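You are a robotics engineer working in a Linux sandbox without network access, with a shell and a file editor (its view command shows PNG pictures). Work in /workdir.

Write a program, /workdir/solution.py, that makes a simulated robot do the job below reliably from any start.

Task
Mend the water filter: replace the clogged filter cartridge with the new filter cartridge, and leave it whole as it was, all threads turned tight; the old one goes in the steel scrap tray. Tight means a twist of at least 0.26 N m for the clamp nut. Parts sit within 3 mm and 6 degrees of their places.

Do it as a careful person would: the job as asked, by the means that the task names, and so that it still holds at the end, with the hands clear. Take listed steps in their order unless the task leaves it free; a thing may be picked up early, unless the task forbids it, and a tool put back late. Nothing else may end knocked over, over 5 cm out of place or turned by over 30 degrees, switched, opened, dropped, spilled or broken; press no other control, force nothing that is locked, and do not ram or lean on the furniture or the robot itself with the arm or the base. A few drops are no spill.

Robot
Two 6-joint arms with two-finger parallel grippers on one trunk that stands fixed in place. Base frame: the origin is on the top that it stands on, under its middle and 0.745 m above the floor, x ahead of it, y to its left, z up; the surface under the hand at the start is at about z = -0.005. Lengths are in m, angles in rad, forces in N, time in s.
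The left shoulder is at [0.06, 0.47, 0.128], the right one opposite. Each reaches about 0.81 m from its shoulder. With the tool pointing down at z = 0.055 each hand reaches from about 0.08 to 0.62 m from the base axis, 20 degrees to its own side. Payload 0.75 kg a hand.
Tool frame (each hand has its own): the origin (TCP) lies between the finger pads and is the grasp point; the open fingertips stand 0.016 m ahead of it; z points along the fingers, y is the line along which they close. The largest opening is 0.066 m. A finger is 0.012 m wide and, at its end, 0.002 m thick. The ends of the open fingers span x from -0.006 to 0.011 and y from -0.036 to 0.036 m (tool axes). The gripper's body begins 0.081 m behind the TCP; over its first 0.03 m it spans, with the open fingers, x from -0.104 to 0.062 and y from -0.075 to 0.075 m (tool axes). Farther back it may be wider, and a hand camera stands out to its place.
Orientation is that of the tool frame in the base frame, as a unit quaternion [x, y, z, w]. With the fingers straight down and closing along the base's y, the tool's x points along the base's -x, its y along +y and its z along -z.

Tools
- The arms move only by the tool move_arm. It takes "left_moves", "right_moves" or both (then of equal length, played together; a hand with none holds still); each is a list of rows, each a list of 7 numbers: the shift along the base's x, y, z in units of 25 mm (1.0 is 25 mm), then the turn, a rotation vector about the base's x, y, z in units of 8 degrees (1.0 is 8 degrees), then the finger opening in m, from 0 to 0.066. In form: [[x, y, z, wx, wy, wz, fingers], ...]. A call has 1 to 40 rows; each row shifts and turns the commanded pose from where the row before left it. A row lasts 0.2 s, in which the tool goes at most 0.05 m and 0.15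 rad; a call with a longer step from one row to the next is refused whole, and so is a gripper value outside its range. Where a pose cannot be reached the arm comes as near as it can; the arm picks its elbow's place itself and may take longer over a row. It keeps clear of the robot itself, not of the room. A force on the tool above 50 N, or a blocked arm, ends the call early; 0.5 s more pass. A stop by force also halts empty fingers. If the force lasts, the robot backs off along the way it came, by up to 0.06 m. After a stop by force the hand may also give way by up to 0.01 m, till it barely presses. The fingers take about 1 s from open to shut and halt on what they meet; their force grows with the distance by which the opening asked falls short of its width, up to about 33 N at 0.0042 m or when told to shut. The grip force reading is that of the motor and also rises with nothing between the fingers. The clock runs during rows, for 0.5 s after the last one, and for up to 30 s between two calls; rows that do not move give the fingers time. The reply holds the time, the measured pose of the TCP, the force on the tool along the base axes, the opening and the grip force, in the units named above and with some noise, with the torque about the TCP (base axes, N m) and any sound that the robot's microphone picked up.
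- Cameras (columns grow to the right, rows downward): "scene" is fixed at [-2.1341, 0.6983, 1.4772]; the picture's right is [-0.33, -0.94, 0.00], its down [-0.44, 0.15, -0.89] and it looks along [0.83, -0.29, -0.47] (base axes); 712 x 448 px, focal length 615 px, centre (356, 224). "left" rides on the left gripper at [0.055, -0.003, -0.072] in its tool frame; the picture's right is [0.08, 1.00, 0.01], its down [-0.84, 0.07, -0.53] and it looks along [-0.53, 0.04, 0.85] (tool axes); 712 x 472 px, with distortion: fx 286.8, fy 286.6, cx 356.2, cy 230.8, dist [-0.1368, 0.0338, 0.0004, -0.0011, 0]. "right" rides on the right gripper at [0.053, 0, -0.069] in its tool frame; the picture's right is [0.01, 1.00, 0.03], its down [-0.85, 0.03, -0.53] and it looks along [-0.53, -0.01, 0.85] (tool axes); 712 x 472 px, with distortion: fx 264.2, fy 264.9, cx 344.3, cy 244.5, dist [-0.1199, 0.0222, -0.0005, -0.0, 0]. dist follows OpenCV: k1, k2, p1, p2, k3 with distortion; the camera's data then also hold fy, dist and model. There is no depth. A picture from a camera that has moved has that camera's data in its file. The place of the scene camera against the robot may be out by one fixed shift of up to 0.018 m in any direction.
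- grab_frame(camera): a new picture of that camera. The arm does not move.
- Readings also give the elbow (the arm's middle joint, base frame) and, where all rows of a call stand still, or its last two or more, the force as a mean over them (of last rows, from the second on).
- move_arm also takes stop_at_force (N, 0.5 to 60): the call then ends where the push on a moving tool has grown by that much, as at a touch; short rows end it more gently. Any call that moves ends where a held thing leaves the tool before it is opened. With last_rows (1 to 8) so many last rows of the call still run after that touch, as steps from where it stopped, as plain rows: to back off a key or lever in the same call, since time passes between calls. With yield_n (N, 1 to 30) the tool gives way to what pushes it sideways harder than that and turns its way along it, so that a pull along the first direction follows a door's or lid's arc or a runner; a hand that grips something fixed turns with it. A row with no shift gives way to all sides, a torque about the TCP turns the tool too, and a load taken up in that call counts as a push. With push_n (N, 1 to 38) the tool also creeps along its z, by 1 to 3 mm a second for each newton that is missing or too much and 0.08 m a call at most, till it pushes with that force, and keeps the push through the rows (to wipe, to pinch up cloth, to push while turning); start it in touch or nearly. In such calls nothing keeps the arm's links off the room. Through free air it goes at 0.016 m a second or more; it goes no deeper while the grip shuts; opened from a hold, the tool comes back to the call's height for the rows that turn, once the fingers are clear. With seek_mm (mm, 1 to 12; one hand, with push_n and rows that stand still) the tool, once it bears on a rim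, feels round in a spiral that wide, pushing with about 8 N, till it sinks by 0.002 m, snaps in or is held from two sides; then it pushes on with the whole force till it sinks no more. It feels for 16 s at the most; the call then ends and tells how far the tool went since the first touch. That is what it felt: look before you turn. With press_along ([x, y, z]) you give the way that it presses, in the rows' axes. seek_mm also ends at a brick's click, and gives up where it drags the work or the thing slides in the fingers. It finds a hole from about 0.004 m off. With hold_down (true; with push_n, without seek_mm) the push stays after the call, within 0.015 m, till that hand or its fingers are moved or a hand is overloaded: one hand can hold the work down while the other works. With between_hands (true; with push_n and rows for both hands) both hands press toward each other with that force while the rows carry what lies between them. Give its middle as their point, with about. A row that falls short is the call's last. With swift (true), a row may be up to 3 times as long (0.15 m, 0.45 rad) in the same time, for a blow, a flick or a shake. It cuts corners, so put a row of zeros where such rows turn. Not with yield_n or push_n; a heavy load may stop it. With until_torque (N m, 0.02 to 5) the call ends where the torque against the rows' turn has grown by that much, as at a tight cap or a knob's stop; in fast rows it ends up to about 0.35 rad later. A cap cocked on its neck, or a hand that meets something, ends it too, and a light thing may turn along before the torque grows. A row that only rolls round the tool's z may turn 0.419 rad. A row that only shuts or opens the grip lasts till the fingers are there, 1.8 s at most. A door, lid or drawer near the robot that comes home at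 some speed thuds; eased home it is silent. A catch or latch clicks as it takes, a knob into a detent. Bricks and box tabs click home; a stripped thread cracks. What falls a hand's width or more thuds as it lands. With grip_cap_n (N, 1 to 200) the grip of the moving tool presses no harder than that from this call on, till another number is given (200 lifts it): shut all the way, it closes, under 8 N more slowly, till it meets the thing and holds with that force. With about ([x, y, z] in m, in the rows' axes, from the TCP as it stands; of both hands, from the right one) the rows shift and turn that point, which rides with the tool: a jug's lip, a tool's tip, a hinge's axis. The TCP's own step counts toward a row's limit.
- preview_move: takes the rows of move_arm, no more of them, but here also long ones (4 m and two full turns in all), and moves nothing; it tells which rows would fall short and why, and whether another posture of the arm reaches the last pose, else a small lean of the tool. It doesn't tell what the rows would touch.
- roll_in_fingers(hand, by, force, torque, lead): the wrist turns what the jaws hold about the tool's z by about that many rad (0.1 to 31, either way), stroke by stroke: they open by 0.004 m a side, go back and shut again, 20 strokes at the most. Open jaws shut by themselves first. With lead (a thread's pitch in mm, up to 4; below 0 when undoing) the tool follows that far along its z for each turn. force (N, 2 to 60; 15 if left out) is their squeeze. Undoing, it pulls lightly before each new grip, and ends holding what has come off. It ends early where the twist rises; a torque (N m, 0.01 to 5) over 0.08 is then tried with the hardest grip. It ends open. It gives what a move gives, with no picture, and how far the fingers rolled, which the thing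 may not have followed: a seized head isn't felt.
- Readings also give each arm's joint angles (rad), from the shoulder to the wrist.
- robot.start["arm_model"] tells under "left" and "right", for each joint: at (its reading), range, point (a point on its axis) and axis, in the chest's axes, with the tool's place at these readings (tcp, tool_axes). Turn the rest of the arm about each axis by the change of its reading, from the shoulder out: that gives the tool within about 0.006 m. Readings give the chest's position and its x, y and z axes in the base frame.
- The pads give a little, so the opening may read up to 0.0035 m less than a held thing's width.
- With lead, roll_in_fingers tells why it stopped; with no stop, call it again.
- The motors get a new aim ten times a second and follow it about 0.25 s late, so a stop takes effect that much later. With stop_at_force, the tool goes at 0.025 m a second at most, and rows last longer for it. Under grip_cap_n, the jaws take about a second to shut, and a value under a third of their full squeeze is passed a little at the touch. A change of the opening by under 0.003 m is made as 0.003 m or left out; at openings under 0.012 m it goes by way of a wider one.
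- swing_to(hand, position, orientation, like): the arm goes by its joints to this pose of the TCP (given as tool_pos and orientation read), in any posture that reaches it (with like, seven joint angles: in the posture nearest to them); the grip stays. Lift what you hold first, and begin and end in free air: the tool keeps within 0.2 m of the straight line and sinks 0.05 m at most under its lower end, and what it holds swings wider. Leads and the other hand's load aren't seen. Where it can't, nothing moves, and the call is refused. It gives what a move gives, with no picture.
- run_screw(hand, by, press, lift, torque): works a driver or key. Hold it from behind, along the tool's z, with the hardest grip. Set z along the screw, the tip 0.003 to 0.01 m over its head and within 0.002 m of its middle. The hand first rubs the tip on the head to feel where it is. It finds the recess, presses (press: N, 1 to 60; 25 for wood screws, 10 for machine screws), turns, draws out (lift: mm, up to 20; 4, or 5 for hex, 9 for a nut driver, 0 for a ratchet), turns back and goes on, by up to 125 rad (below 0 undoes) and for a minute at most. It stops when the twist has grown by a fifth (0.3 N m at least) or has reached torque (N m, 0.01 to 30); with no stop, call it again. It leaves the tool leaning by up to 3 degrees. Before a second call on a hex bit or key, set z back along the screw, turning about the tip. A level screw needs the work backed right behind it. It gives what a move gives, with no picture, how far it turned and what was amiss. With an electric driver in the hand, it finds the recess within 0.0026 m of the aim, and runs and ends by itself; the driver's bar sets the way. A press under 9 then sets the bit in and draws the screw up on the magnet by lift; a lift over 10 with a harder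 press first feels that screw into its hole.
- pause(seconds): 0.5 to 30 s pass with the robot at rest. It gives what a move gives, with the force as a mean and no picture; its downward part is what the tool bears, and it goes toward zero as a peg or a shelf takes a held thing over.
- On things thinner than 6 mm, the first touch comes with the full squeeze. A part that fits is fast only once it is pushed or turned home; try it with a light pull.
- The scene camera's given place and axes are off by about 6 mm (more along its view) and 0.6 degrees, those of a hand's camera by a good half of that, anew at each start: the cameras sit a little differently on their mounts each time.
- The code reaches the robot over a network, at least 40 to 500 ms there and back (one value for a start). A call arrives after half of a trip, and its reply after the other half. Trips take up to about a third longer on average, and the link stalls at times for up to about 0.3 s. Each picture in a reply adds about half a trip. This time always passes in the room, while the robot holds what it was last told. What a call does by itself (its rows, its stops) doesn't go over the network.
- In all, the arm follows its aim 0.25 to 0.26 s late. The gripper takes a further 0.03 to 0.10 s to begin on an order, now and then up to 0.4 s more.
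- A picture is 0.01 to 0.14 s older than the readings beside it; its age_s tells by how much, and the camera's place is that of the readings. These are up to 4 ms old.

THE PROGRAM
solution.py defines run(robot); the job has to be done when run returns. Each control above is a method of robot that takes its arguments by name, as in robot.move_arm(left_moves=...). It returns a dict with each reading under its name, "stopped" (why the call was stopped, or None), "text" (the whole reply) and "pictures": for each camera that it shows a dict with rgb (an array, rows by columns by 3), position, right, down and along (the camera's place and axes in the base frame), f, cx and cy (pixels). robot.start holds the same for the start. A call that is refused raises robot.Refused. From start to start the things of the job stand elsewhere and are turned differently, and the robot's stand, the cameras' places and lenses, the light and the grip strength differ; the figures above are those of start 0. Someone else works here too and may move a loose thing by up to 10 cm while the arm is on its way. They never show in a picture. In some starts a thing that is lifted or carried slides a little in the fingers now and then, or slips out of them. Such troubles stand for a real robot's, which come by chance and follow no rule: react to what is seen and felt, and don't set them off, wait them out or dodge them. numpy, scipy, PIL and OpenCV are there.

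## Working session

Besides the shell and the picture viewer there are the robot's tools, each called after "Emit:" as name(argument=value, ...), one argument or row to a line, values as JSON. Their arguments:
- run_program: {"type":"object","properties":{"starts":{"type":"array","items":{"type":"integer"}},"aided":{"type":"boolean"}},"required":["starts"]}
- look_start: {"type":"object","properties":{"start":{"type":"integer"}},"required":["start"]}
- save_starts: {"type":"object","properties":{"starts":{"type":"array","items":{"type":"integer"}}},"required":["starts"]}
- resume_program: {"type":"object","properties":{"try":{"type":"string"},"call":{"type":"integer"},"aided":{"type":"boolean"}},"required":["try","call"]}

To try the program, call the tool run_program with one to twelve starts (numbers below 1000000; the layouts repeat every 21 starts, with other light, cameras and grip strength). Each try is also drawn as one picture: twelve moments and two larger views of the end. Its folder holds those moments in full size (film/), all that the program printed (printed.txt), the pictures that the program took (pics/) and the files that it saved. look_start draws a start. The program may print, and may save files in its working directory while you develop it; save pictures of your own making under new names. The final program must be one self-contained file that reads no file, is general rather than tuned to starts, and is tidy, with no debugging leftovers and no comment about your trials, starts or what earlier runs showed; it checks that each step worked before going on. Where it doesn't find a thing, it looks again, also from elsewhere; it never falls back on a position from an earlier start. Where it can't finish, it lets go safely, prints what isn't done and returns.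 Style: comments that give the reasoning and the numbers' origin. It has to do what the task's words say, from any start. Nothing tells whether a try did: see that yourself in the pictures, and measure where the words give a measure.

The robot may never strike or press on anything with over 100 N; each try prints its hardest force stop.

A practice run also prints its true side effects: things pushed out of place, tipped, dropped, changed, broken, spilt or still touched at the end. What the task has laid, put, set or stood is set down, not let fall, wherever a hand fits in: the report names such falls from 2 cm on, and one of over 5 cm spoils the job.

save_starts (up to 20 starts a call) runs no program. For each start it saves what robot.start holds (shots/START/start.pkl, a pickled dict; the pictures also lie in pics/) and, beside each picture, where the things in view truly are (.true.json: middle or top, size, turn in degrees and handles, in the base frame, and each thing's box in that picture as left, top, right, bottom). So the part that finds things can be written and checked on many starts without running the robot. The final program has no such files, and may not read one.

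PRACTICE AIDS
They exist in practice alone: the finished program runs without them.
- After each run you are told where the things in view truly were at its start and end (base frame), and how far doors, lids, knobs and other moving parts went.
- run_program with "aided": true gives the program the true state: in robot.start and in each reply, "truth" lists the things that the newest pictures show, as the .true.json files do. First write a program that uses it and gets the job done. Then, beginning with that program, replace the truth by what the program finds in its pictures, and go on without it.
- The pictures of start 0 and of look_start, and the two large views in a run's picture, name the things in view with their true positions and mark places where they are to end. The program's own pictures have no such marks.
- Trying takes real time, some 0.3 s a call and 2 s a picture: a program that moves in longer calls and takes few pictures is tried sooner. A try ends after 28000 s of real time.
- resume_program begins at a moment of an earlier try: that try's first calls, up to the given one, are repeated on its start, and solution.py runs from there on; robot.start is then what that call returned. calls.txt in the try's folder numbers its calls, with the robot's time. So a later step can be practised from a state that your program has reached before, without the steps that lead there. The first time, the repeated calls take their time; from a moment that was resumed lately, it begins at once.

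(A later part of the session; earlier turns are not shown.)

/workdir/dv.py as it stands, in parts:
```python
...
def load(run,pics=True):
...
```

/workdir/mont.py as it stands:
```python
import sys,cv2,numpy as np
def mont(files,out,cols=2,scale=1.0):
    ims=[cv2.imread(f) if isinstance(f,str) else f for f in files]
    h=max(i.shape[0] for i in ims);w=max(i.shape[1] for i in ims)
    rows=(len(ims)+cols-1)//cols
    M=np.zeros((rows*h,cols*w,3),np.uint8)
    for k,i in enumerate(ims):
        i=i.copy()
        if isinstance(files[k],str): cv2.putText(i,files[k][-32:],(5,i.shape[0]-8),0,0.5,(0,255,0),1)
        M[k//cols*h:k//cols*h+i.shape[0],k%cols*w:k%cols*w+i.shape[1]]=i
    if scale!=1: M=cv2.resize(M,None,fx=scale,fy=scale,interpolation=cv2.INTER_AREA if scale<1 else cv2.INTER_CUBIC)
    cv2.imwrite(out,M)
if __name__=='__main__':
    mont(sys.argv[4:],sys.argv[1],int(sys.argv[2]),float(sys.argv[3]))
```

View /workdir/v/a.png

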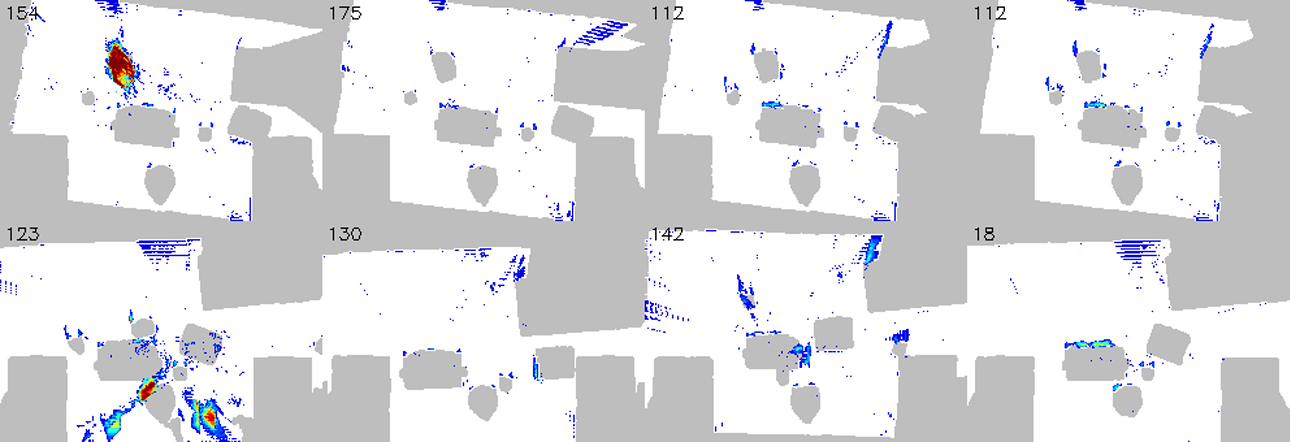

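```bash
cd /workdir && cat src/58_table.py && cat t22.py t23.py && cat final.sh build.sh
```

```text
# ---------------------------------------------------------- room on the table

class Table:
    """What stands on the table, and how near the hands would come to it."""
    CELL = 5 * MM
    TALLEST = 0.29          # the hands start above everything
    MARGIN = 0.03
    TOUCHING = 3.0
    CORNER = np.array([-0.15, -0.62])
    XS, YS = np.arange(-0.15, 0.7, CELL), np.arange(-0.62, 0.62, CELL)
    LAYERS = np.arange(0, TALLEST, 0.01)

    def __init__(self, housing, arms, views):
        self.housing, self.arms, self.level, self.things = housing, arms, housing.table, []
        self.heights = np.full((len(self.XS), len(self.YS)), self.TALLEST, np.float32)
        self.disguised = np.zeros(self.heights.shape, bool)
        self.carve(views)
        self.disguised = self.unmask(views)
        self.heights[self.disguised] = self.TALLEST
        self.taken = self.heights > 0
        self.forget(HOUSING, housing.pose)
        self.update()

    def carve(self, views):
        """Air through which a camera sees bare table is free. All else is taken to be filled."""
        for height in self.LAYERS:
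            points = grid(self.XS, self.YS, self.level + height)
            for view in views:
                self.heights[view.sees_table_through(points) & (self.heights > height) & ~self.disguised] = height
        self.heights = cv2.morphologyEx(self.heights, cv2.MORPH_OPEN, np.ones((3, 3)))

    def cast(self, view, image, start, end):
        """A map that lies at one height, carried along a camera's rays to another."""
        eye = view.camera()[:3, 3] - (*self.CORNER, self.level)
        scale = (eye[2] - end) / (eye[2] - start)
        matrix = np.c_[scale * np.eye(2), (1 - scale) * eye[1::-1] / self.CELL]
        return cv2.warpAffine(image.astype(np.float32), matrix, image.shape[::-1], flags=cv2.INTER_NEAREST)

    def unmask(self, views):
        """The cells of things that have the table's colour. One picture that takes such a thing for table
        carves it away, but the others then fail to show table where the map hides none, and outvote it."""
        floor, outline = grid(self.XS, self.YS, self.level), cv2.dilate(self.heights, np.ones((3, 3)))
        votes = np.zeros((len(self.LAYERS), *self.heights.shape))
        for view in views:
            hidden = np.any([self.cast(view, outline, height, 0) > height for height in self.LAYERS], axis=0)
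            amiss = view.shows(view.project(floor)) & ~hidden & ~view.sees_table_through(floor, surely=False)
            vote = 1.0 * amiss - view.sees_table_through(floor)
            votes += [self.cast(view, vote, 0, height) for height in self.LAYERS]
        DEV['votes'] = votes  #DEV
        return self.distances(np.sum(votes >= 2, axis=0) >= 4) < 0.015

    def distances(self, mask):
        """For each cell, how far the nearest one of the mask is."""
        return cv2.distanceTransform((~mask).astype(np.uint8), cv2.DIST_L2, 5) * self.CELL

    def relief(self, shape, pose):
        heights = np.zeros_like(self.heights)
        for piece in shape.pieces:
            corners = carry(pose, piece.corners)
            cells = np.round((corners[:, :2] - self.CORNER) / self.CELL)[:, ::-1].astype(np.int32)
            top = float(corners[:, 2].max() - self.level)
            heights = np.maximum(heights, cv2.fillConvexPoly(0 * heights, cv2.convexHull(cells), top))
        return heights

    def forget(self, shape, pose):
        """Take a thing whose shape is known out of the rough map."""
        away = self.distances(self.relief(shape, pose) > 0)
        self.heights[away < 0.018] = 0

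    def update(self, but=None):
        """Work out, for each cell of air, how far the nearest thing is. Where a hand has met
        something, all under its palm counts as filled, but for the room round the known things."""
        reliefs = [self.relief(thing.shape, thing.pose @ thing.size) for thing in self.things if thing is not but]
        known = np.max([self.relief(HOUSING, self.housing.pose), *reliefs], axis=0)
        met = [np.minimum(self.relief(PALM, pose), self.TALLEST) * (self.distances(known > 0) > 0.05)
               for arm in self.arms for pose in arm.bumps]
        heights = np.max([self.heights, known, *met], axis=0)
        self.space = self.distances(self.taken | (heights > 0))
        across = np.array([self.distances(heights > z) for z in np.arange(0, self.TALLEST + 0.1, self.CELL)])
        self.room = across = np.minimum(across, 0.1)
        for layers in range(1, 16):
            below = np.concatenate([across[:layers], across[:-layers]])
            self.room = np.minimum(self.room, np.hypot(below, np.float32(layers * self.CELL)))

    def places(self, mask, step=5):
        return grid(self.XS, self.YS, self.level)[::step, ::step][mask[::step, ::step]]

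    def crowding(self, arm, pose, opening, carried=()):
        """0 where hand, forearm and carried points (tool frame) keep their distance; TOUCHING for each touch."""
        fingers = [(0, side * (opening / 2 / MM + out), z, radius) for side in (-1, 1)
                   for out, z, radius in ((1, 12, 4), (6, -5, 9), (10, -25, 16), (15, -55, 25))]
        body = [(x, y, -96, 15) for x in (-90, -45, 0, 47) for y in (-60, 0, 60)]
        balls = np.array(fingers + body + [(55, 0, -70, 18), (0, 0, -170, 60)]) * MM      # camera and wrist
        wrist = carry(pose, arm.wrist)
        back = arm.shoulder - wrist
        slope = np.arctan2(back[2], norm(back[:2])) + np.arccos(min(norm(back) / arm.length, 1))
        forearm = wrist + np.outer((0.05, 0.1, 0.15), np.r_[unit(back[:2]) * np.cos(slope), np.sin(slope)])
        points = np.vstack([carry(pose, [*balls[:, :3], *carried]), forearm])
        radii = np.r_[balls[:, 3], np.zeros(len(carried)), [0.04] * 3]
        cells = np.round((points - (*self.CORNER, self.level)) / self.CELL).astype(int)[:, (2, 0, 1)]
        room = self.room[tuple(np.clip(cells, 0, np.array(self.room.shape) - 1).T)] - radii
        near, touching = np.maximum(1 - room / self.MARGIN, 0), np.maximum(1 - room / 0.004, 0)
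        return np.sum(near ** 2 + (self.TOUCHING - 1) * touching)

    def cost(self, arm, pose, opening, hover=0.0):
        """Crowding, and lack of reach. The robot keeps the gripper's body 0.175 m from the shoulder's axis."""
        if abs(arm.wrist_turn(pose)) > 155 * DEG:
            return np.inf
        cramped = 0.175 - norm((carry(pose, (-0.03, 0, -0.11)) - arm.shoulder)[:2])
        return self.crowding(arm, pose, opening) + 150 * max(arm.overreach(above(pose, hover)), cramped, 0)

    def best_yaw(self, arm, position, opening, liking=0.02, step=15, pitch=0.0):
        """The cost and heading with the most room for a hand here; by liking, the camera looks ahead."""
        return min((self.cost(arm, tool_pose(position, yaw, pitch), opening) + liking * abs(yaw), yaw)
                   for yaw in np.arange(-180, 180, step) * DEG)

    def depth_in_housing(self, points):
        """How far within the housing's block the points lie, along each of its axes."""
        block, local = HOUSING.pieces[0].corners, carry(inv(self.housing.pose), points)
        return np.minimum(local - block.min(0), block.max(0) - local)

    def floors(self, places):
        """The places, raised to the housing's top where they lie within its outline."""
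        on_top = self.depth_in_housing(places)[:, :2].min(1) > 0
        return np.c_[places[:, :2], np.where(on_top, self.housing.pose[2, 3], self.level)]

    def possible(self, thing, finds):
        """Those of the finds that have the thing sunk neither into the housing nor into the table."""
        placed = [(find, carry(find.pose, thing.corners)) for find in finds]
        return [find for find, corners in placed
                if self.depth_in_housing(corners).min(1).max() < 0.008 and corners[:, 2].min() > self.level - 0.018]

    def travel(self, arm, goal):
        """Up, across and down to the goal, no higher than the things in the way ask for."""
        self.update(but=arm.part)
        carried = carry(arm.held, arm.part.corners[::len(arm.part.corners) // 24]) if arm.part else ()

        def crowding(poses):
            return np.array([self.crowding(arm, pose, max(arm.opening, arm.fingers), carried) for pose in poses])

        def climb(pose, top):
            """A leaning hand straightens in the upper half of its way."""
            stops = above(pose, (top - pose[2, 3]) / 2), tool_pose((*pose[:2, 3], top), heading(pose))
            return [pose] + [arm.within_reach(stop) for stop in stops]

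        lowest, choices = max(arm.pose[2, 3], goal[2, 3]), []
        for height in np.arange(lowest, max(0.36, lowest + MM), 0.02):
            up, down = climb(arm.pose, height), climb(goal, height)[::-1]
            choices.append((crowding(arm.way(up + down)[1:-1]).sum() + 5 * (height - lowest), height, up, down))
        _, _, up, down = min(choices)
        log('  travel', arm.side, mm(goal[:3, 3]), round(heading(goal) / DEG), 'cost %.2f height %.3f' % min(choices)[:2])  #DEV
        descent = arm.way(down)
        tight = crowding(descent) > self.TOUCHING
        if not tight[-1]:
            return arm.go(*up[1:], *down)
        log('  TIGHT', crowding(descent).round(1))  #DEV
        arm.go(*up[1:], *descent[:max(tight.argmax(), 1)])      # feel the rest of the way
        if arm.sink(goal, touch=2 * TOUCH) > 0.01:
            arm.bumps.append(arm.pose)
            raise OutOfReach('something is in the way of the %s hand' % arm.side)


import sys,dv
from dv import *
from multiprocessing import Pool
def one(r):
    try: d=load(r)
    except Exception: return
    j=d['state']['job']; T=Table(j.housing,j.arms,d['views'][:20]); T.disguised[:]=False; T.heights[:]=.29; T.carve(d['views'][:20])
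    return r,DEV['votes'].astype('i1'),T.heights
if __name__=='__main__':
    R=[x for x in Pool(2).map(one,[p[5:] for a in sys.argv[1:] for p in sorted(glob.glob('runs/'+a))]) if x]; pickle.dump(R,open('/tmp/R.pkl','wb'))
import pickle,cv2,numpy as np,sys
from mont import mont
R=pickle.load(open('/tmp/R.pkl','rb')); ims=[]
for r,v,h in R[:int(sys.argv[1])]:
    c=(v>=2).sum(0); m=cv2.applyColorMap((c*25).clip(0,255).astype('u1'),cv2.COLORMAP_JET); m[c==0]=255; m[(c==0)&(h>0)]=190; m=m[::-1,::-1].copy(); cv2.putText(m,r[9:],(3,14),0,.45,(0,0,0)); ims.append(m)
mont(ims,'v/a.png',4,1.3)
#!/bin/bash
cd /workdir; cat src/[1-8]*.py | grep -v '#DEV$' > solution.py; python3 -m py_compile solution.py
#!/bin/bash
# usage: build.sh [job file(s)]
cd /workdir; cat src/[1-5]*.py ${@:-src/[6-8]*.py} src/90_dev.py > solution.py; python3 -m py_compile solution.py
```

```bash
cd /workdir && wc -l src/* && cat src/70_job.py
```

```text
   113 src/10_geom.py
   153 src/20_shapes.py
   203 src/30_view.py
   272 src/40_arm.py
   128 src/50_survey.py
   180 src/55_things.py
   162 src/58_table.py
   685 src/70_job.py
    28 src/90_dev.py
  1924 total
# ------------------------------------------------------------------ the job

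class Grasp(collections.namedtuple('Grasp', 'cost pose way rise width opening')):
    """The tool comes to its pose along `way`; the part then rises so far over the fingertips."""

    def clear_by(self, distance):
        return stepped(self.pose, -(self.rise + distance) * self.way)


class Job:
    # Where the left hand looks round from (x, y, z, heading in degrees); the right one mirrors it.
    # All lie at about the height at which the hands start. The last is out of the other hand's way.
    LOOKOUTS = ((0.15, 0.08, 0.31, 0), (0.27, 0.11, 0.31, -60), (0.22, 0.10, 0.31, -160), (0.33, 0.22, 0.34, -150),
                (0.20, 0.30, 0.33, -90), (0.09, 0.26, 0.34, 0), (0.22, 0.29, 0.35, 0))
    HOVER = 0.03                # how high the hand stops over what it is about to touch
    MEETING = (0.26, 0, 0.36)   # where the hands pass a part: midway, and over everything
    SQUARE = 8 * DEG            # a part that slants more in the fingers is set down and taken anew
    TOPPLED = 75 * DEG          # from this slant on there is room for the other hand to take it
    LEAN = 35 * DEG             # the gripper's body stays above the fingertips up to this lean
    STRETCH = 0.09              # how much farther a hand reaches that leans outward
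    TIGHT = 0.26                # N m, as the task asks
    PITCH = 1.25 * MM           # of the rod's M8 thread
    THREAD_START = 97 * MM      # the nut's foot, over the housing, when it rests loose on the thread
    SWING = 135 * DEG           # of the wrist to either side in a stroke; its range ends at 175 degrees
    STROKES = 20                # over twice what the thread's 7 mm take

    def __init__(self, robot):
        self.robot = robot
        self.arms = [Arm(robot, 'left'), Arm(robot, 'right')]
        self.housing = self.table = None
        self.active = None          # the hand that may be away from its own side
        self.twist = 0              # the most that the nut has borne (N m)
        self.to_do = ['the whole job']

    # ---- finding things

    def lookout(self, arm, index, turn=0):
        x, y, z, yaw = self.LOOKOUTS[index]
        return tool_pose((x, y * arm.sign, z), (yaw + turn) * arm.sign * DEG)

    def viewpoint(self, arm, target, turn, back=0.0):
        """A pose at the lookouts' height, away from trunk, shoulder and tall things, from which the target
        shows clear of the fingers. The wrist has that turn (degrees), and the hand stands back by so much."""
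        height, choices = 0.34 if arm.part else 0.3, []
        over = tool_pose(target, arm.bearing(frame(target)) + arm.sign * turn * DEG)
        for aside in (-0.4, 0.4) if arm.part else (0,):     # a held part hides what is straight ahead
            x, y = np.clip(carry(over, (back, -height * aside, 0))[:2], (0.15, -0.3), (1, 0.3))
            pose = arm.within_reach(tool_pose((x, y, height), heading(over)))
            gaze = unit(pose[:3, :3] @ (-np.tan(18 * DEG), aside, 1))
            lean = 1.2 * np.cross(gaze, unit(target - (pose @ arm.mount())[:3, 3]))     # leaning also shifts the camera
            choices.append((lean, pose))
        lean, pose = min(choices, key=lambda choice: norm(choice[0]))
        pose = stepped(pose, np.r_[0, 0, 0, lean / max(1, norm(lean) / (20 * DEG))])
        crowded = self.table is not None and self.table.crowding(arm, above(pose, 0.3 - height), OPEN) > 0.5
        return arm.within_reach(above(pose, 0.05 * crowded))

    def survey(self):
        """Look round with both hands, calibrate them on the housing, and map the table."""
        self.arms[0].go(self.lookout(self.arms[0], -1))
        views = []
        for turn in (0, -25, 25):
            for arm in self.arms[::-1]:
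                for index in range(len(self.LOOKOUTS)):
                    arm.go(self.lookout(arm, index, turn))
                    views.append(arm.look())
                find_mount(arm, views[-len(self.LOOKOUTS):])
                find_table_looks(arm, views[-len(self.LOOKOUTS):])
            self.housing = housing = Housing.find(views[::-1])
            if housing:
                break
        else:
            raise Trouble('the filter was not found')
        housing.add_views(views)
        self.worker, self.helper = sorted(self.arms, key=lambda arm: norm(arm.shoulder - housing.pose[:3, 3]))
        middle, closer = carry(housing.pose, (0.04, 0, 0)), []
        for arm in (self.helper, self.worker):
            for turn in (-70, 0, 70):
                arm.go(self.viewpoint(arm, middle, turn))
                closer.append(arm.look())
            if arm is self.helper:
                arm.go(self.lookout(arm, -1))
        housing.add_views(closer)
        self.active, self.views = self.worker, views + closer
        self.table = Table(housing, self.arms, self.views)

    def take_stock(self):
        """Describe the parts, and find the tray and the new cartridge among the things of their size.
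        The figures follow from the shapes; the colour tests are wide, for light and colours vary."""
        scale, table = self.housing.scale, self.table
        self.nut = Part('clamp nut', NUT, scale, lambda r, g, b: (g < 70) & (r < 1.5 * b + 8),      # black
                        seat=90, width=36, tips=3, waist=14)
        self.collar = Part('sealing collar', COLLAR, scale, lambda r, g, b: (r > 2.3 * b + 40) & (r > g),   # orange
                           seat=77, width=28, tips=2.5, waist=6.5)
        self.bowl = Bowl('filter bowl', BOWL, scale, lambda r, g, b: (r < 1.9 * b) & (g > 45),      # clear
                         seat=0, width=58, tips=50, waist=33, bore_at=72)
        self.baffle = Part('baffle disc', BAFFLE, scale, lambda r, g, b: (g > 1.4 * r) & (g > b),   # green
                           seat=55, width=24, tips=7.5, waist=2.5)
        self.old = Part('clogged cartridge', CARTRIDGE, scale, lambda r, g, b: (r > 1.55 * b) & (r > g),    # brown
                        seat=0, width=44, tips=28, waist=20)
        self.new = Part('new cartridge', CARTRIDGE, scale, lambda r, g, b: (r < 1.7 * b) & (g > 45),        # white
                        seat=0, width=44, tips=28, waist=20)
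        self.tray = Tray()
        table.things = [self.old, self.baffle, self.bowl, self.collar, self.nut]
        for part in table.things:
            part.pose = self.on_rod(part.seat)
        depth = table.distances(~table.taken)
        unknown = table.relief(HOUSING, self.housing.pose) == 0
        for thing, attitudes in ((self.tray, None), (self.new, self.new.attitudes[:1])):
            places = self.in_range(table.places(unknown & (np.abs(depth - thing.radius - 0.006) < 0.024)))
            self.seek(thing, [find for view in self.views for find in thing.search(view, places, attitudes)])
            log('FOUND', thing.name, mm(thing.pose[:3, 3]), truth('tray') if thing is self.tray else truth('filter cartridge'))  #DEV
            table.forget(thing.shape, thing.pose @ thing.size)
            table.things.append(thing)
        table.update()
        self.rod_yaw = table.best_yaw(self.worker, self.on_rod(self.new.tips + TIPS)[:3, 3], OPEN, 0.5)[1]
        log('rod yaw', self.rod_yaw / DEG)  #DEV
        del self.views

    def in_range(self, places):
        """Those of the places that lie beyond an arm's foot and within its farthest reach over the table."""
        near = np.min([norm((places - arm.shoulder)[:, :2], axis=1) for arm in self.arms], axis=0)
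        return places[(near > 0.1) & (near < 0.66)]

    def other(self, arm):
        return self.helper if arm is self.worker else self.worker

    def on_rod(self, height):
        return frame(self.housing.pose[:3, 3] + (0, 0, height))

    def foot(self, part):
        """How high the part stands over the housing."""
        return (part.pose - self.housing.pose)[2, 3]

    def is_on_rod(self, part):
        return norm((part.pose - self.housing.pose)[:2, 3]) < 0.008

    def look(self, arm):
        """A picture in which to find a thing, where the rod and the gauge may hide some of it."""
        view = arm.look()
        view.covers.append((HOUSING, inv(view.camera()) @ self.housing.pose))
        return view

    def spot(self, arm, thing):
        """One close look: is the thing where it is thought to be, or just beside that place?"""
        view = self.look(arm)
        if thing.sure and self.is_on_rod(thing):
            # Its height shows best if it is held to the rod's axis; then allow for the play of its bore.
            find = thing.refine(view, self.on_rod(self.foot(thing)), thing.ON_ROD, (6, 4, 3, 2))
            find = thing.refine(view, find.pose, thing.LEVEL, (3, 2))
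        else:
            find = thing.refine(view, thing.pose)
        if find.score < SEEN or not thing.sure:
            thing.sure = False
            places, attitudes = self.table.floors(thing.probes(thing.centre()[None], (-0.012, 0.012))[0]), None
            if self.is_on_rod(thing):
                places, attitudes = self.on_rod(thing.seat)[None, :3, 3], thing.attitudes[:1]
            finds = self.table.possible(thing, [find] + thing.search(view, places, attitudes, tries=10))
            find = best_of([find._replace(score=0)] + thing.polished(finds))
        log('  spot' if find.score > SEEN else '  NOTSEEN', thing.name, round(find.score, 2), mm(find.pose[:3, 3]), 'moved', mm(thing.centre(find.pose) - thing.centre()), 'tilt %.1f' % (tilt(find.pose) / DEG), DEV.get('colour') if thing.sure else 'UNSURE centre %s %s' % (mm(thing.centre(find.pose)), truth(thing.name.split()[-1]))); show(thing, find)  #DEV
        if find.score > SEEN:
            thing.pose, thing.sure, thing.lost = find.pose, tilt(find.pose) < 2 * self.SQUARE, False
        return find.score > SEEN

    def seek(self, thing, finds=()):
        """Look closely where the thing was, then over the whole table from one lookout after another,
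        and closely again at whatever may be it, till several pictures agree."""
        if len(thing.false_leads) > 3:
            raise Trouble('the %s was not found' % thing.name)
        finds, checked, views = [find for find in finds if find.score > SEEN], [], []
        lookouts = [(arm, self.lookout(arm, index))
                    for arm in (self.active, self.other(self.active)) for index in range(len(self.LOOKOUTS))]
        while True:
            ranked = thing.backed(finds)
            leads = [thing.centre(find.pose) for find in ranked
                     if len(checked) < 8 and find.score > (LIKELY if lookouts else SEEN + 0.1)]
            log('    leads', [(round(float(f.score), 2), mm(thing.centre(f.pose)).tolist(), round(tilt(f.pose) / DEG)) for f in ranked if f is ranked[0] or norm((f.pose - ranked[0].pose)[:2, 3]) > 0.07][:2])  #DEV
            if thing.pose is not None:
                leads.insert(0, thing.centre())
            leads = [lead for lead in leads if all(norm((lead - other)[:2]) > 0.05 for other in checked)]
            if ranked and ranked[0].score > (CERTAIN if leads or lookouts else LIKELY):
                thing.pose, thing.sure, thing.lost = ranked[0].pose, False, False
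                log('  SEARCH', thing.name, len(checked), len(lookouts), round(ranked[0].score, 2), mm(thing.centre()), round(tilt(thing.pose) / DEG), truth(thing.name.split()[-1]))  #DEV
                return
            if leads:
                checked.append(np.r_[leads[0][:2], self.table.level])
                arm = min(self.arms, key=lambda hand: norm(hand.shoulder - leads[0]) - 0.15 * (hand is self.active))
                posts = [(arm, self.viewpoint(arm, checked[-1], turn, 0.06)) for turn in (70, 0, -70)]
            elif lookouts:
                posts = [lookouts.pop(0)]
            else:
                raise Trouble('the %s was not found' % thing.name)
            fresh = len(views)
            for arm, pose in posts:
                with contextlib.suppress(OutOfReach):
                    self.travel(arm, pose)
                    views.append(self.look(arm))
            self.table.carve(views[fresh:])
            for view in views[fresh:]:
                finds += self.scan(view, thing, views)

    def scan(self, view, thing, views):
        """Search a picture for a lost thing, wherever none of the views shows bare table. Most likely it
        lies where the table was bare before; among other things' edges it has to match better."""
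        table, span = self.table, np.array([-thing.radius, thing.radius])
        table.update(but=thing)
        others = thing.false_leads + [other.centre() for other in table.things
                                      if other not in (thing, self.tray) and not self.is_on_rod(other)]
        groups = [(table.places(table.distances(table.heights == 0) < thing.radius + 0.03), 0)]
        if thing is not self.tray:
            among = table.floors(table.places((table.space < 0.008) & (table.heights < 0.1)))
            groups = [(table.places(table.space >= 0.008), 0),
                      (np.vstack([among, self.on_rod(thing.seat)[:3, 3]]), 0.15)]
        for places, doubt in groups:
            filled = ~np.any([other.sees_table_through(thing.probes(places)) for other in views], axis=0)
            whole = view.shows(view.project(thing.probes(places, span))).all(1)
            whole &= ~view.covered(carry(inv(view.camera()) @ thing.middle, places))
            steep = norm((places - view.camera()[:3, 3])[:, :2], axis=1) < 0.48 - doubt
            places = self.in_range(places[whole & steep & (filled.sum(1) >= min(thing.radius // 0.005, 7))])
            finds = table.possible(thing, thing.search(view, places, tries=20))
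            finds += [] if doubt else thing.polished(finds)
            finds = [find._replace(score=find.score - doubt) for find in finds if find.score - doubt > SEEN
                     and all(norm(thing.centre(find.pose) - other) > 0.018 for other in others)]
            if finds:
                break
        [show(thing, f) for f in sorted(finds, key=lambda f: f.score)]  #DEV
        return finds

    def locate(self, arm, thing):
        """True if it was seen without the hand having to move."""
        found = self.spot(arm, thing)
        if not found:
            self.seek(thing)
        return found

    def check_hold(self, arm):
        """Measure how the part sits in the fingers."""
        view, part = arm.look(), arm.part
        tool = view.tool()
        find = part.refine(view, tool @ arm.held, part.HELD, (6, 4, 3, 2))
        if find.score < 0.8:
            guesses = [tool @ frame((0, 0, slid), (0, turned, 0)) @ arm.held @ part.size
                       for slid in np.arange(-3, 19, 3) * MM for turned in np.arange(-30, 31, 6) * DEG]
            find = best_of([find] + [part.refine(view, guess @ inv(part.size), part.HELD, (4, 3, 2))
< truncated lines 254-395 >
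..., table.distances(strange)])
        for place, (space, aloof) in zip(table.places(roomy, 4), gaps[::4, ::4][roomy[::4, ::4]]):
            distance = norm(place[:2] - self.housing.pose[:2, 3])
            # Nearer to a shoulder than 0.22 m, the elbow folds up.
            shoulder = min(norm(place[:2] - hand.shoulder[:2]) for hand in self.arms)
            if distance > 0.4 or place[0] < 0.03 or shoulder < 0.22 or self.overreach(arm, part, frame(place)) > -0.01:
                continue
            short = self.overreach(self.other(arm), part, frame(place)) + 0.01
            if handing_over and short > self.STRETCH:
                continue
            # Leave the strip that both hands reach free for handing over.
            cost = 40 * max(short, 0) if handing_over else 10 * max(0.14 - short, 0)
            cost += 2 * distance + 2 * max(0.3 - shoulder, 0) + 8 * max(part.radius + 0.045 - space, 0)
            cost += 6 * max(0.14 - aloof, 0)        # the gripper's body reaches that far to the side
            cost += sum(table.best_yaw(hand, place + (0, 0, part.tips + TIPS), min(part.width + 0.02, OPEN), step=30)[0]
                        for hand in (self.arms if handing_over else [arm]))
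            choices.append((cost, tuple(place)))
        if not choices:
            for hand in self.arms:
                hand.bumps.clear()      # each of them bars more room than the thing that was met takes
            raise Mishap('there is no room to put the %s down' % part.name)
        log('  place', part.name, '%.2f' % min(choices)[0], mm(min(choices)[1]), len(choices))  #DEV
        return frame(min(choices)[1])

    def placing(self, arm, place):
        """The tool's pose that has the held part resting at a place, as nearly upright as the hand may lean."""
        part = arm.part
        pitch = np.clip(-arm.slant, -self.LEAN, self.LEAN) * (abs(arm.slant) < self.TOPPLED)
        self.table.update(but=part)
        position = carry(place, (0, 0, part.tips + TIPS))
        yaw = self.table.best_yaw(arm, position, min(arm.opening + 0.02, OPEN), pitch=pitch)[1]
        corners = carry(tool_pose((0, 0, 0), yaw, pitch) @ arm.held, part.corners)
        return tool_pose(place[:3, 3] - (*corners.mean(0)[:2], corners[:, 2].min()), yaw, pitch)

    def set_down(self, arm, place):
        part = arm.part
        first = self.placing(arm, place)
        self.travel(arm, above(first, self.HOVER + 0.01))
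        self.check_hold(arm)
        goal = self.placing(arm, place)
        if norm(gap(goal, first)[3:]) > 5 * DEG:
            arm.go(above(goal, self.HOVER + 0.01))
        arm.trim(above(goal, 0.012), 3 * MM, 4 * MM)
        if arm.sink(above(goal, -0.008), 3 * MM) > 0.014:
            self.check_hold(arm)        # it touched early, but may only have slid in the fingers
            if carry(arm.pose @ arm.held, part.corners)[:, 2].min() > place[2, 3] + 6 * MM:
                arm.bumps.append(arm.pose)
                self.lift(arm, False)
                self.table.taken |= self.table.relief(part.shape, place @ part.size) > 0
                raise Mishap('something is in the way of the %s' % part.name)
        self.let_go(arm)

    def let_go(self, arm):
        """Open, rise clear, and see that the part stands where it was put."""
        part = arm.part
        part.pose = arm.pose @ arm.held
        log('  let go', part.name, mm(part.pose[:3, 3]), 'table', mm(self.table.level))  #DEV
        top = carry(part.pose, part.corners)[:, 2].max()
        if self.is_on_rod(part):
            top = carry(self.housing.pose, (0, 0, ROD_LENGTH))[2]
        arm.release()
        arm.shift((0, 0, top + TIPS + self.HOVER - arm.pose[2, 3] - arm.lag[2]))
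        self.locate(arm, part)

    def put_away(self, arm):
        if arm.part:
            self.set_down(arm, self.free_place(arm))

    def fetch(self, arm, part):
        """Get a part upright and square into this hand, by way of the other one if need be."""
        other, handed_over = self.other(arm), False
        for _ in range(14):
            holder = arm if arm.part else other
            if part.lost and not self.is_on_rod(part):
                self.seek(part)
            elif holder.part is None:
                hands = (arm, other) if tilt(part.pose) < self.TOPPLED else (other, arm)
                shorts = [max(self.overreach(hand, part, part.pose), 0) for hand in hands]
                if min(shorts) > self.STRETCH + 0.02:
                    raise Trouble('the %s is out of reach' % part.name)
                self.pick(hands[0 if handed_over and shorts[0] < self.STRETCH else np.argmin(shorts)], part)
            elif abs(holder.slant) > self.TOPPLED:
                self.pass_over(holder)
            elif holder is other:
                self.set_down(other, self.free_place(other, True))
                handed_over = True
            elif abs(arm.slant) > self.SQUARE or not part.sure:
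                self.put_away(arm)
            else:
                return
        raise Mishap('the %s could not be taken' % part.name)

    def park(self, part):
        self.fetch(self.worker, part)
        self.put_away(self.worker)

    def scrap(self, part):
        """Stand a part in the middle of the tray, which is looked at before and after."""
        tray = self.tray
        for _ in range(3):
            arm = min((self.worker, self.helper),
                      key=lambda hand: max(self.overreach(hand, part, above(tray.pose, 0.05)), 0))
            self.fetch(arm, part)
            expected = tray.centre()
            self.travel(arm, self.viewpoint(arm, expected, 70, 0.06))
            self.locate(arm, tray)
            if norm(tray.centre() - expected) < 0.03:
                break
        self.set_down(arm, frame((*tray.pose[:2, 3], self.table.level + 4 * MM)))
        self.travel(arm, self.viewpoint(arm, tray.centre(), 70, 0.06))
        self.locate(arm, tray)
        if not tray.holds(part):
            raise Mishap('the %s is not in the tray' % part.name)

    # ---- work on the rod

    def threading(self, foot):
        """The tool's pose that has the held part's foot at this height on the rod."""
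        return self.tool_for(self.on_rod(foot), self.rod_yaw, self.worker.held)

    def work_down(self, seat):
        """Lower the held part. Where it catches on an edge, stir it under light pressure till it drops;
        once the rod is through it, only rocking moves its foot. The joints' friction swallows about 3 mm."""
        arm, radius, highest = self.worker, 0, np.inf
        while radius < 7 * MM:
            arm.sink(self.threading(seat + 9 * MM))
            left = arm.sink(self.threading(seat - 3 * MM), 2 * MM) - 3 * MM
            if left < 3 * MM:
                return True
            log('  STIR', mm(radius), 'left', mm(left))  #DEV
            if left < highest - 2.5 * MM:
                self.check_hold(arm)        # it may only have slid in the fingers
                radius, highest = 3.5 * MM, left
            else:
                through = seat + left + arm.part.bore_at < ROD_LENGTH * self.housing.scale - 5 * MM
                arm.ease(TOUCH + 1)
                arm.stir(0 if through else radius, radius / 0.1 if through else 0)
                radius += MM
        return False

    def thread_on(self, part, seat):
        """Bring a part over the rod and down to that height."""
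        arm, rod = self.worker, ROD_LENGTH * self.housing.scale
        self.fetch(arm, part)
        self.travel(arm, self.threading(rod + self.HOVER))
        self.check_hold(arm)
        if part.bore_at:
            arm.trim(self.threading(rod - 0.015), 1.5 * MM, 4 * MM)
            arm.sink(self.threading(rod - part.bore_at + 0.012))
        if arm.pressed() < TOUCH:
            arm.trim(self.threading(rod - part.bore_at + 3 * MM))
        if not self.work_down(seat):
            self.lift(arm, True)
            raise Mishap('the %s did not go down the rod' % part.name)

    def mount(self, part):
        self.thread_on(part, part.seat)
        self.let_go(self.worker)
        self.check_seat(part)

    def check_seat(self, part):
        """Touch has told that it went home; see that it stayed. A picture tells heights to about 2 mm."""
        log('MOUNTED', part.name, mm(self.foot(part) - part.seat))  #DEV
        if not self.is_on_rod(part) or abs(self.foot(part) - part.seat) > 4.5 * MM:
            raise Mishap('the %s is not in its seat' % part.name)

    def over_nut(self):
        nut = self.nut
        return self.tool_for(self.on_rod(nut.seat + nut.height + self.HOVER), self.rod_yaw, nut.hold)

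    def look_at_nut(self):
        self.travel(self.worker, self.over_nut())
        self.locate(self.worker, self.nut)

    def regrip_nut(self, foot, wrist_turn):
        """Open, wind the wrist back, and shut again with the last joint's axis on the rod's."""
        arm, nut = self.worker, self.nut
        arm.grip(nut.width + 0.016)
        arm.roll(wrist_turn - arm.wrist_turn(arm.pose))
        arm.trim(self.tool_for(self.on_rod(foot), heading(arm.pose), nut.hold), MM, 2 * MM)
        arm.grip(0)
        if abs(arm.opening - nut.width + 2 * MM) > 4 * MM:      # the pads give, and sink between its lobes
            raise Mishap('the fingers missed the nut')

    def undo_nut(self):
        """Turn the nut off stroke by stroke. Once it should be free, a light pull tells whether it is."""
        arm, nut, swing = self.worker, self.nut, self.SWING
        if self.is_on_rod(nut):
            self.look_at_nut()
        if arm.part or not self.is_on_rod(nut):
            return
        foot, free = self.foot(nut), self.THREAD_START * self.housing.scale
        for _ in range(self.STROKES):
            self.regrip_nut(min(foot, free), -swing)
            arm.roll(2 * swing)
            foot += self.PITCH * swing / np.pi
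            nut.pose = self.on_rod(min(foot, free))
            log('  stroke', mm(foot), 'twist %.2f' % arm.twist, arm.force, mm(arm.opening), 'z', mm(arm.pose[2, 3]))  #DEV
            if foot > free and arm.tug():
                arm.part, arm.held = nut, nut.hold
                return self.lift(arm, True)
        raise Mishap('the nut did not come off')

    def wind_up(self):
        """Turn the seated nut on in small steps. The twist is read at rest, where the wrist's friction
        adds up to 0.1 N m. The aim is twice what is asked; less will do if the pads begin to slide."""
        self.twist = 0
        for _ in range(14):
            self.worker.roll(-0.06)
            self.twist = max(self.twist, self.worker.twist)
            log('  wind %.2f' % self.worker.twist)  #DEV
            if self.twist > 2 * self.TIGHT + 0.05:
                break
        return self.twist > self.TIGHT + 0.13

    def tighten_nut(self):
        """Set the nut on the thread, run it down under light pressure till the twist rises, and wind it up."""
        arm, nut, swing = self.worker, self.nut, self.SWING
        foot, stopped = self.THREAD_START * self.housing.scale, False
        self.undo_nut()                     # where it went on badly, begin afresh
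        self.thread_on(nut, foot + self.PITCH / 2)      # it rests higher or lower as the threads happen to meet
        arm.release()
        for _ in range(self.STROKES):
            nut.pose, nut.sure = self.on_rod(foot), True
            self.regrip_nut(foot, swing)
            if stopped and self.wind_up():
                break
            arm.sink(above(arm.pose, -4 * MM))
            angle = arm.wrist_turn(arm.pose) + swing
            stopped = arm.roll(-angle, 0.14, until_torque=0.2)      # twice the wrist's friction
            foot = max(foot - self.PITCH * angle / (2 * np.pi), nut.seat)
            log('  stroke', mm(foot), 'twist %.2f' % arm.twist, arm.force, mm(arm.opening), 'z', mm(arm.pose[2, 3]))  #DEV
        else:
            raise Mishap('the nut did not get tight')
        arm.release()
        arm.shift((0, 0, nut.height + self.HOVER))
        self.attempt(self.look_at_nut)
        self.check_seat(nut)

    # ---- the whole of it

    def back_off(self, arm):
        """Open an empty hand and raise it clear of whatever it was at."""
        if not arm.part:
            arm.grip(max(arm.fingers, arm.opening + 0.016))
            arm.shift((0, 0, np.clip(0.3 - arm.pose[2, 3], 0, 0.06)))
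            arm.fingers = OPEN

    def attempt(self, step, *parts):
        """Each step begins from wherever its part is, so after a mishap it is simply taken again."""
        for count in range(6):
            log('=====', step.__name__, [getattr(p, 'name', '') for p in parts]); DEV['step'](step.__name__, [p for p in parts if isinstance(p, Thing)], count)  #DEV
            try:
                if count:
                    self.back_off(self.active)
                return step(*parts)
            except Mishap as mishap:
                log('MISHAP', mishap)  #DEV
                reason = mishap
        raise Trouble(reason)

    def work(self):
        self.survey()
        self.take_stock()
        if DEV.get('survey'): return  #DEV
        if DEV.get('test'): return DEV['test'](self)  #DEV
        self.travel(self.worker, self.over_nut())
        self.housing.add_views([self.worker.look()])
        # The filter goes together in the leaflet's order, and comes apart in the reverse of it.
        covers = [self.baffle, self.bowl, self.collar]
        steps = [('undo the clamp nut', self.undo_nut),
                 *(('take off the ' + part.name, self.park, part) for part in [self.nut] + covers[::-1]),
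                 ('put the clogged cartridge in the tray', self.scrap, self.old),
                 *(('fit the ' + part.name, self.mount, part) for part in [self.new] + covers),
                 ('turn the clamp nut tight', self.tighten_nut)]
        self.to_do = [words for words, *_ in steps]
        for _, step, *parts in steps:
            self.attempt(step, *parts)
            self.to_do.pop(0)

    def clear_hands(self):
        """Set down whatever is still held, and leave the hands open and high."""
        for arm in self.arms:
            with contextlib.suppress(Trouble, self.robot.Refused):
                self.attempt(self.put_away, arm)
        if self.active:
            with contextlib.suppress(Trouble, self.robot.Refused):
                self.attempt(self.back_off, self.active)
                self.attempt(self.travel, self.active, self.lookout(self.active, -1))


def run(robot):
    job = Job(robot)
    DEV['state']['job'] = job  #DEV
    try:
        job.work()
        print('The filter is mended; the clamp nut bore a twist of %.2f N m.' % job.twist)
    except Exception as reason:         # whatever went wrong, the hands still have to be cleared
        log(traceback.format_exc())  #DEV
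        print('Stopped: %s. Not done: %s.' % (reason, '; '.join(job.to_do)))
    job.clear_hands()
```

```bash
cd /workdir && ls runs | wc -l && ls -la /tmp/R.pkl && python3 -c "
import pickle
R=pickle.load(open('/tmp/R.pkl','rb')); print(len(R),[r[0] for r in R])"; nproc; time python3 t22.py '02[345]*' '018*' '017*'
```

```text
155
-rw-r--r-- 1 agent agent 11131729 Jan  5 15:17 /tmp/R.pkl
8 ['025_start154', '025_start175', '018_start112', '022_start112', '023_start123', '023_start130', '024_start142', '014_start18']
2
real	1m24.124s
user	2m42.836s
sys	0m2.362s
```

```bash
cd /workdir && cat > t24.py <<'EOF'
import pickle,cv2,numpy as np,sys
R=pickle.load(open('/tmp/R.pkl','rb'))
print(len(R))
for r,v,h in R:
    out=[]
    for vt,n,k in ((2,8,5),(2,8,7),(3,6,5),(3,8,5),(4,6,5),(4,4,3)):
        m=((v>=vt).sum(0)>=n).astype('u1'); m=cv2.morphologyEx(m,cv2.MORPH_OPEN,np.ones((k,k)))
        out.append(int(m.sum()))
    if any(out):
        m=cv2.morphologyEx(((v>=2).sum(0)>=8).astype('u1'),cv2.MORPH_OPEN,np.ones((5,5)))
        n,l,st,c=cv2.connectedComponentsWithStats(m)
        print(r,out,[(int(st[i,4]),round(-.15+c[i,1]*.005,2),round(-.62+c[i,0]*.005,2)) for i in range(1,n)])
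EOF
python3 t24.py
```

```text
48
023_start123 [76, 0, 68, 0, 0, 75] [(25, np.float64(-0.06), np.float64(-0.2)), (51, np.float64(0.04), np.float64(0.06))]
023_start134 [120, 120, 120, 106, 107, 121] [(120, np.float64(0.23), np.float64(-0.3))]
024_start1001 [30, 0, 0, 0, 0, 56] [(30, np.float64(-0.01), np.float64(0.19))]
025_start154 [257, 209, 225, 140, 112, 277] [(257, np.float64(0.45), np.float64(0.16))]
018_start117 [25, 0, 25, 0, 0, 0] [(25, np.float64(-0.07), np.float64(0.16))]
```

```bash
cd /workdir && cat > t25.py <<'EOF'
import pickle,cv2,numpy as np,sys,glob
from mont import mont
R=pickle.load(open('/tmp/R.pkl','rb')); ims=[]
for r,v,h in R:
    if not any(r.endswith(a) for a in sys.argv[1:]): continue
    c=(v>=2).sum(0); m=cv2.applyColorMap((c*25).clip(0,255).astype('u1'),cv2.COLORMAP_JET); m[c==0]=255; m[(c==0)&(h>0)]=190; m=m[::-1,::-1].copy(); cv2.putText(m,r[9:],(3,14),0,.45,(0,0,0)); ims.append(cv2.resize(m,(712,472)))
    ps=sorted(glob.glob('runs/%s/pics/*.png'%r)); print(len(ps),ps[:3])
    for i in (3,4,7,8,9): ims.append(cv2.resize(cv2.imread(ps[i]),(712,472)))
mont(ims,'v/a.png',3,0.7)
EOF
python3 t25.py 134; ls runs/023_start134
```

```text
71 ['runs/023_start134/pics/000_left.png', 'runs/023_start134/pics/000_right.png', 'runs/023_start134/pics/000_scene.png']
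calls.txt
dev.pkl
film
film.png
log.txt
pics
printed.txt
solution.py
```

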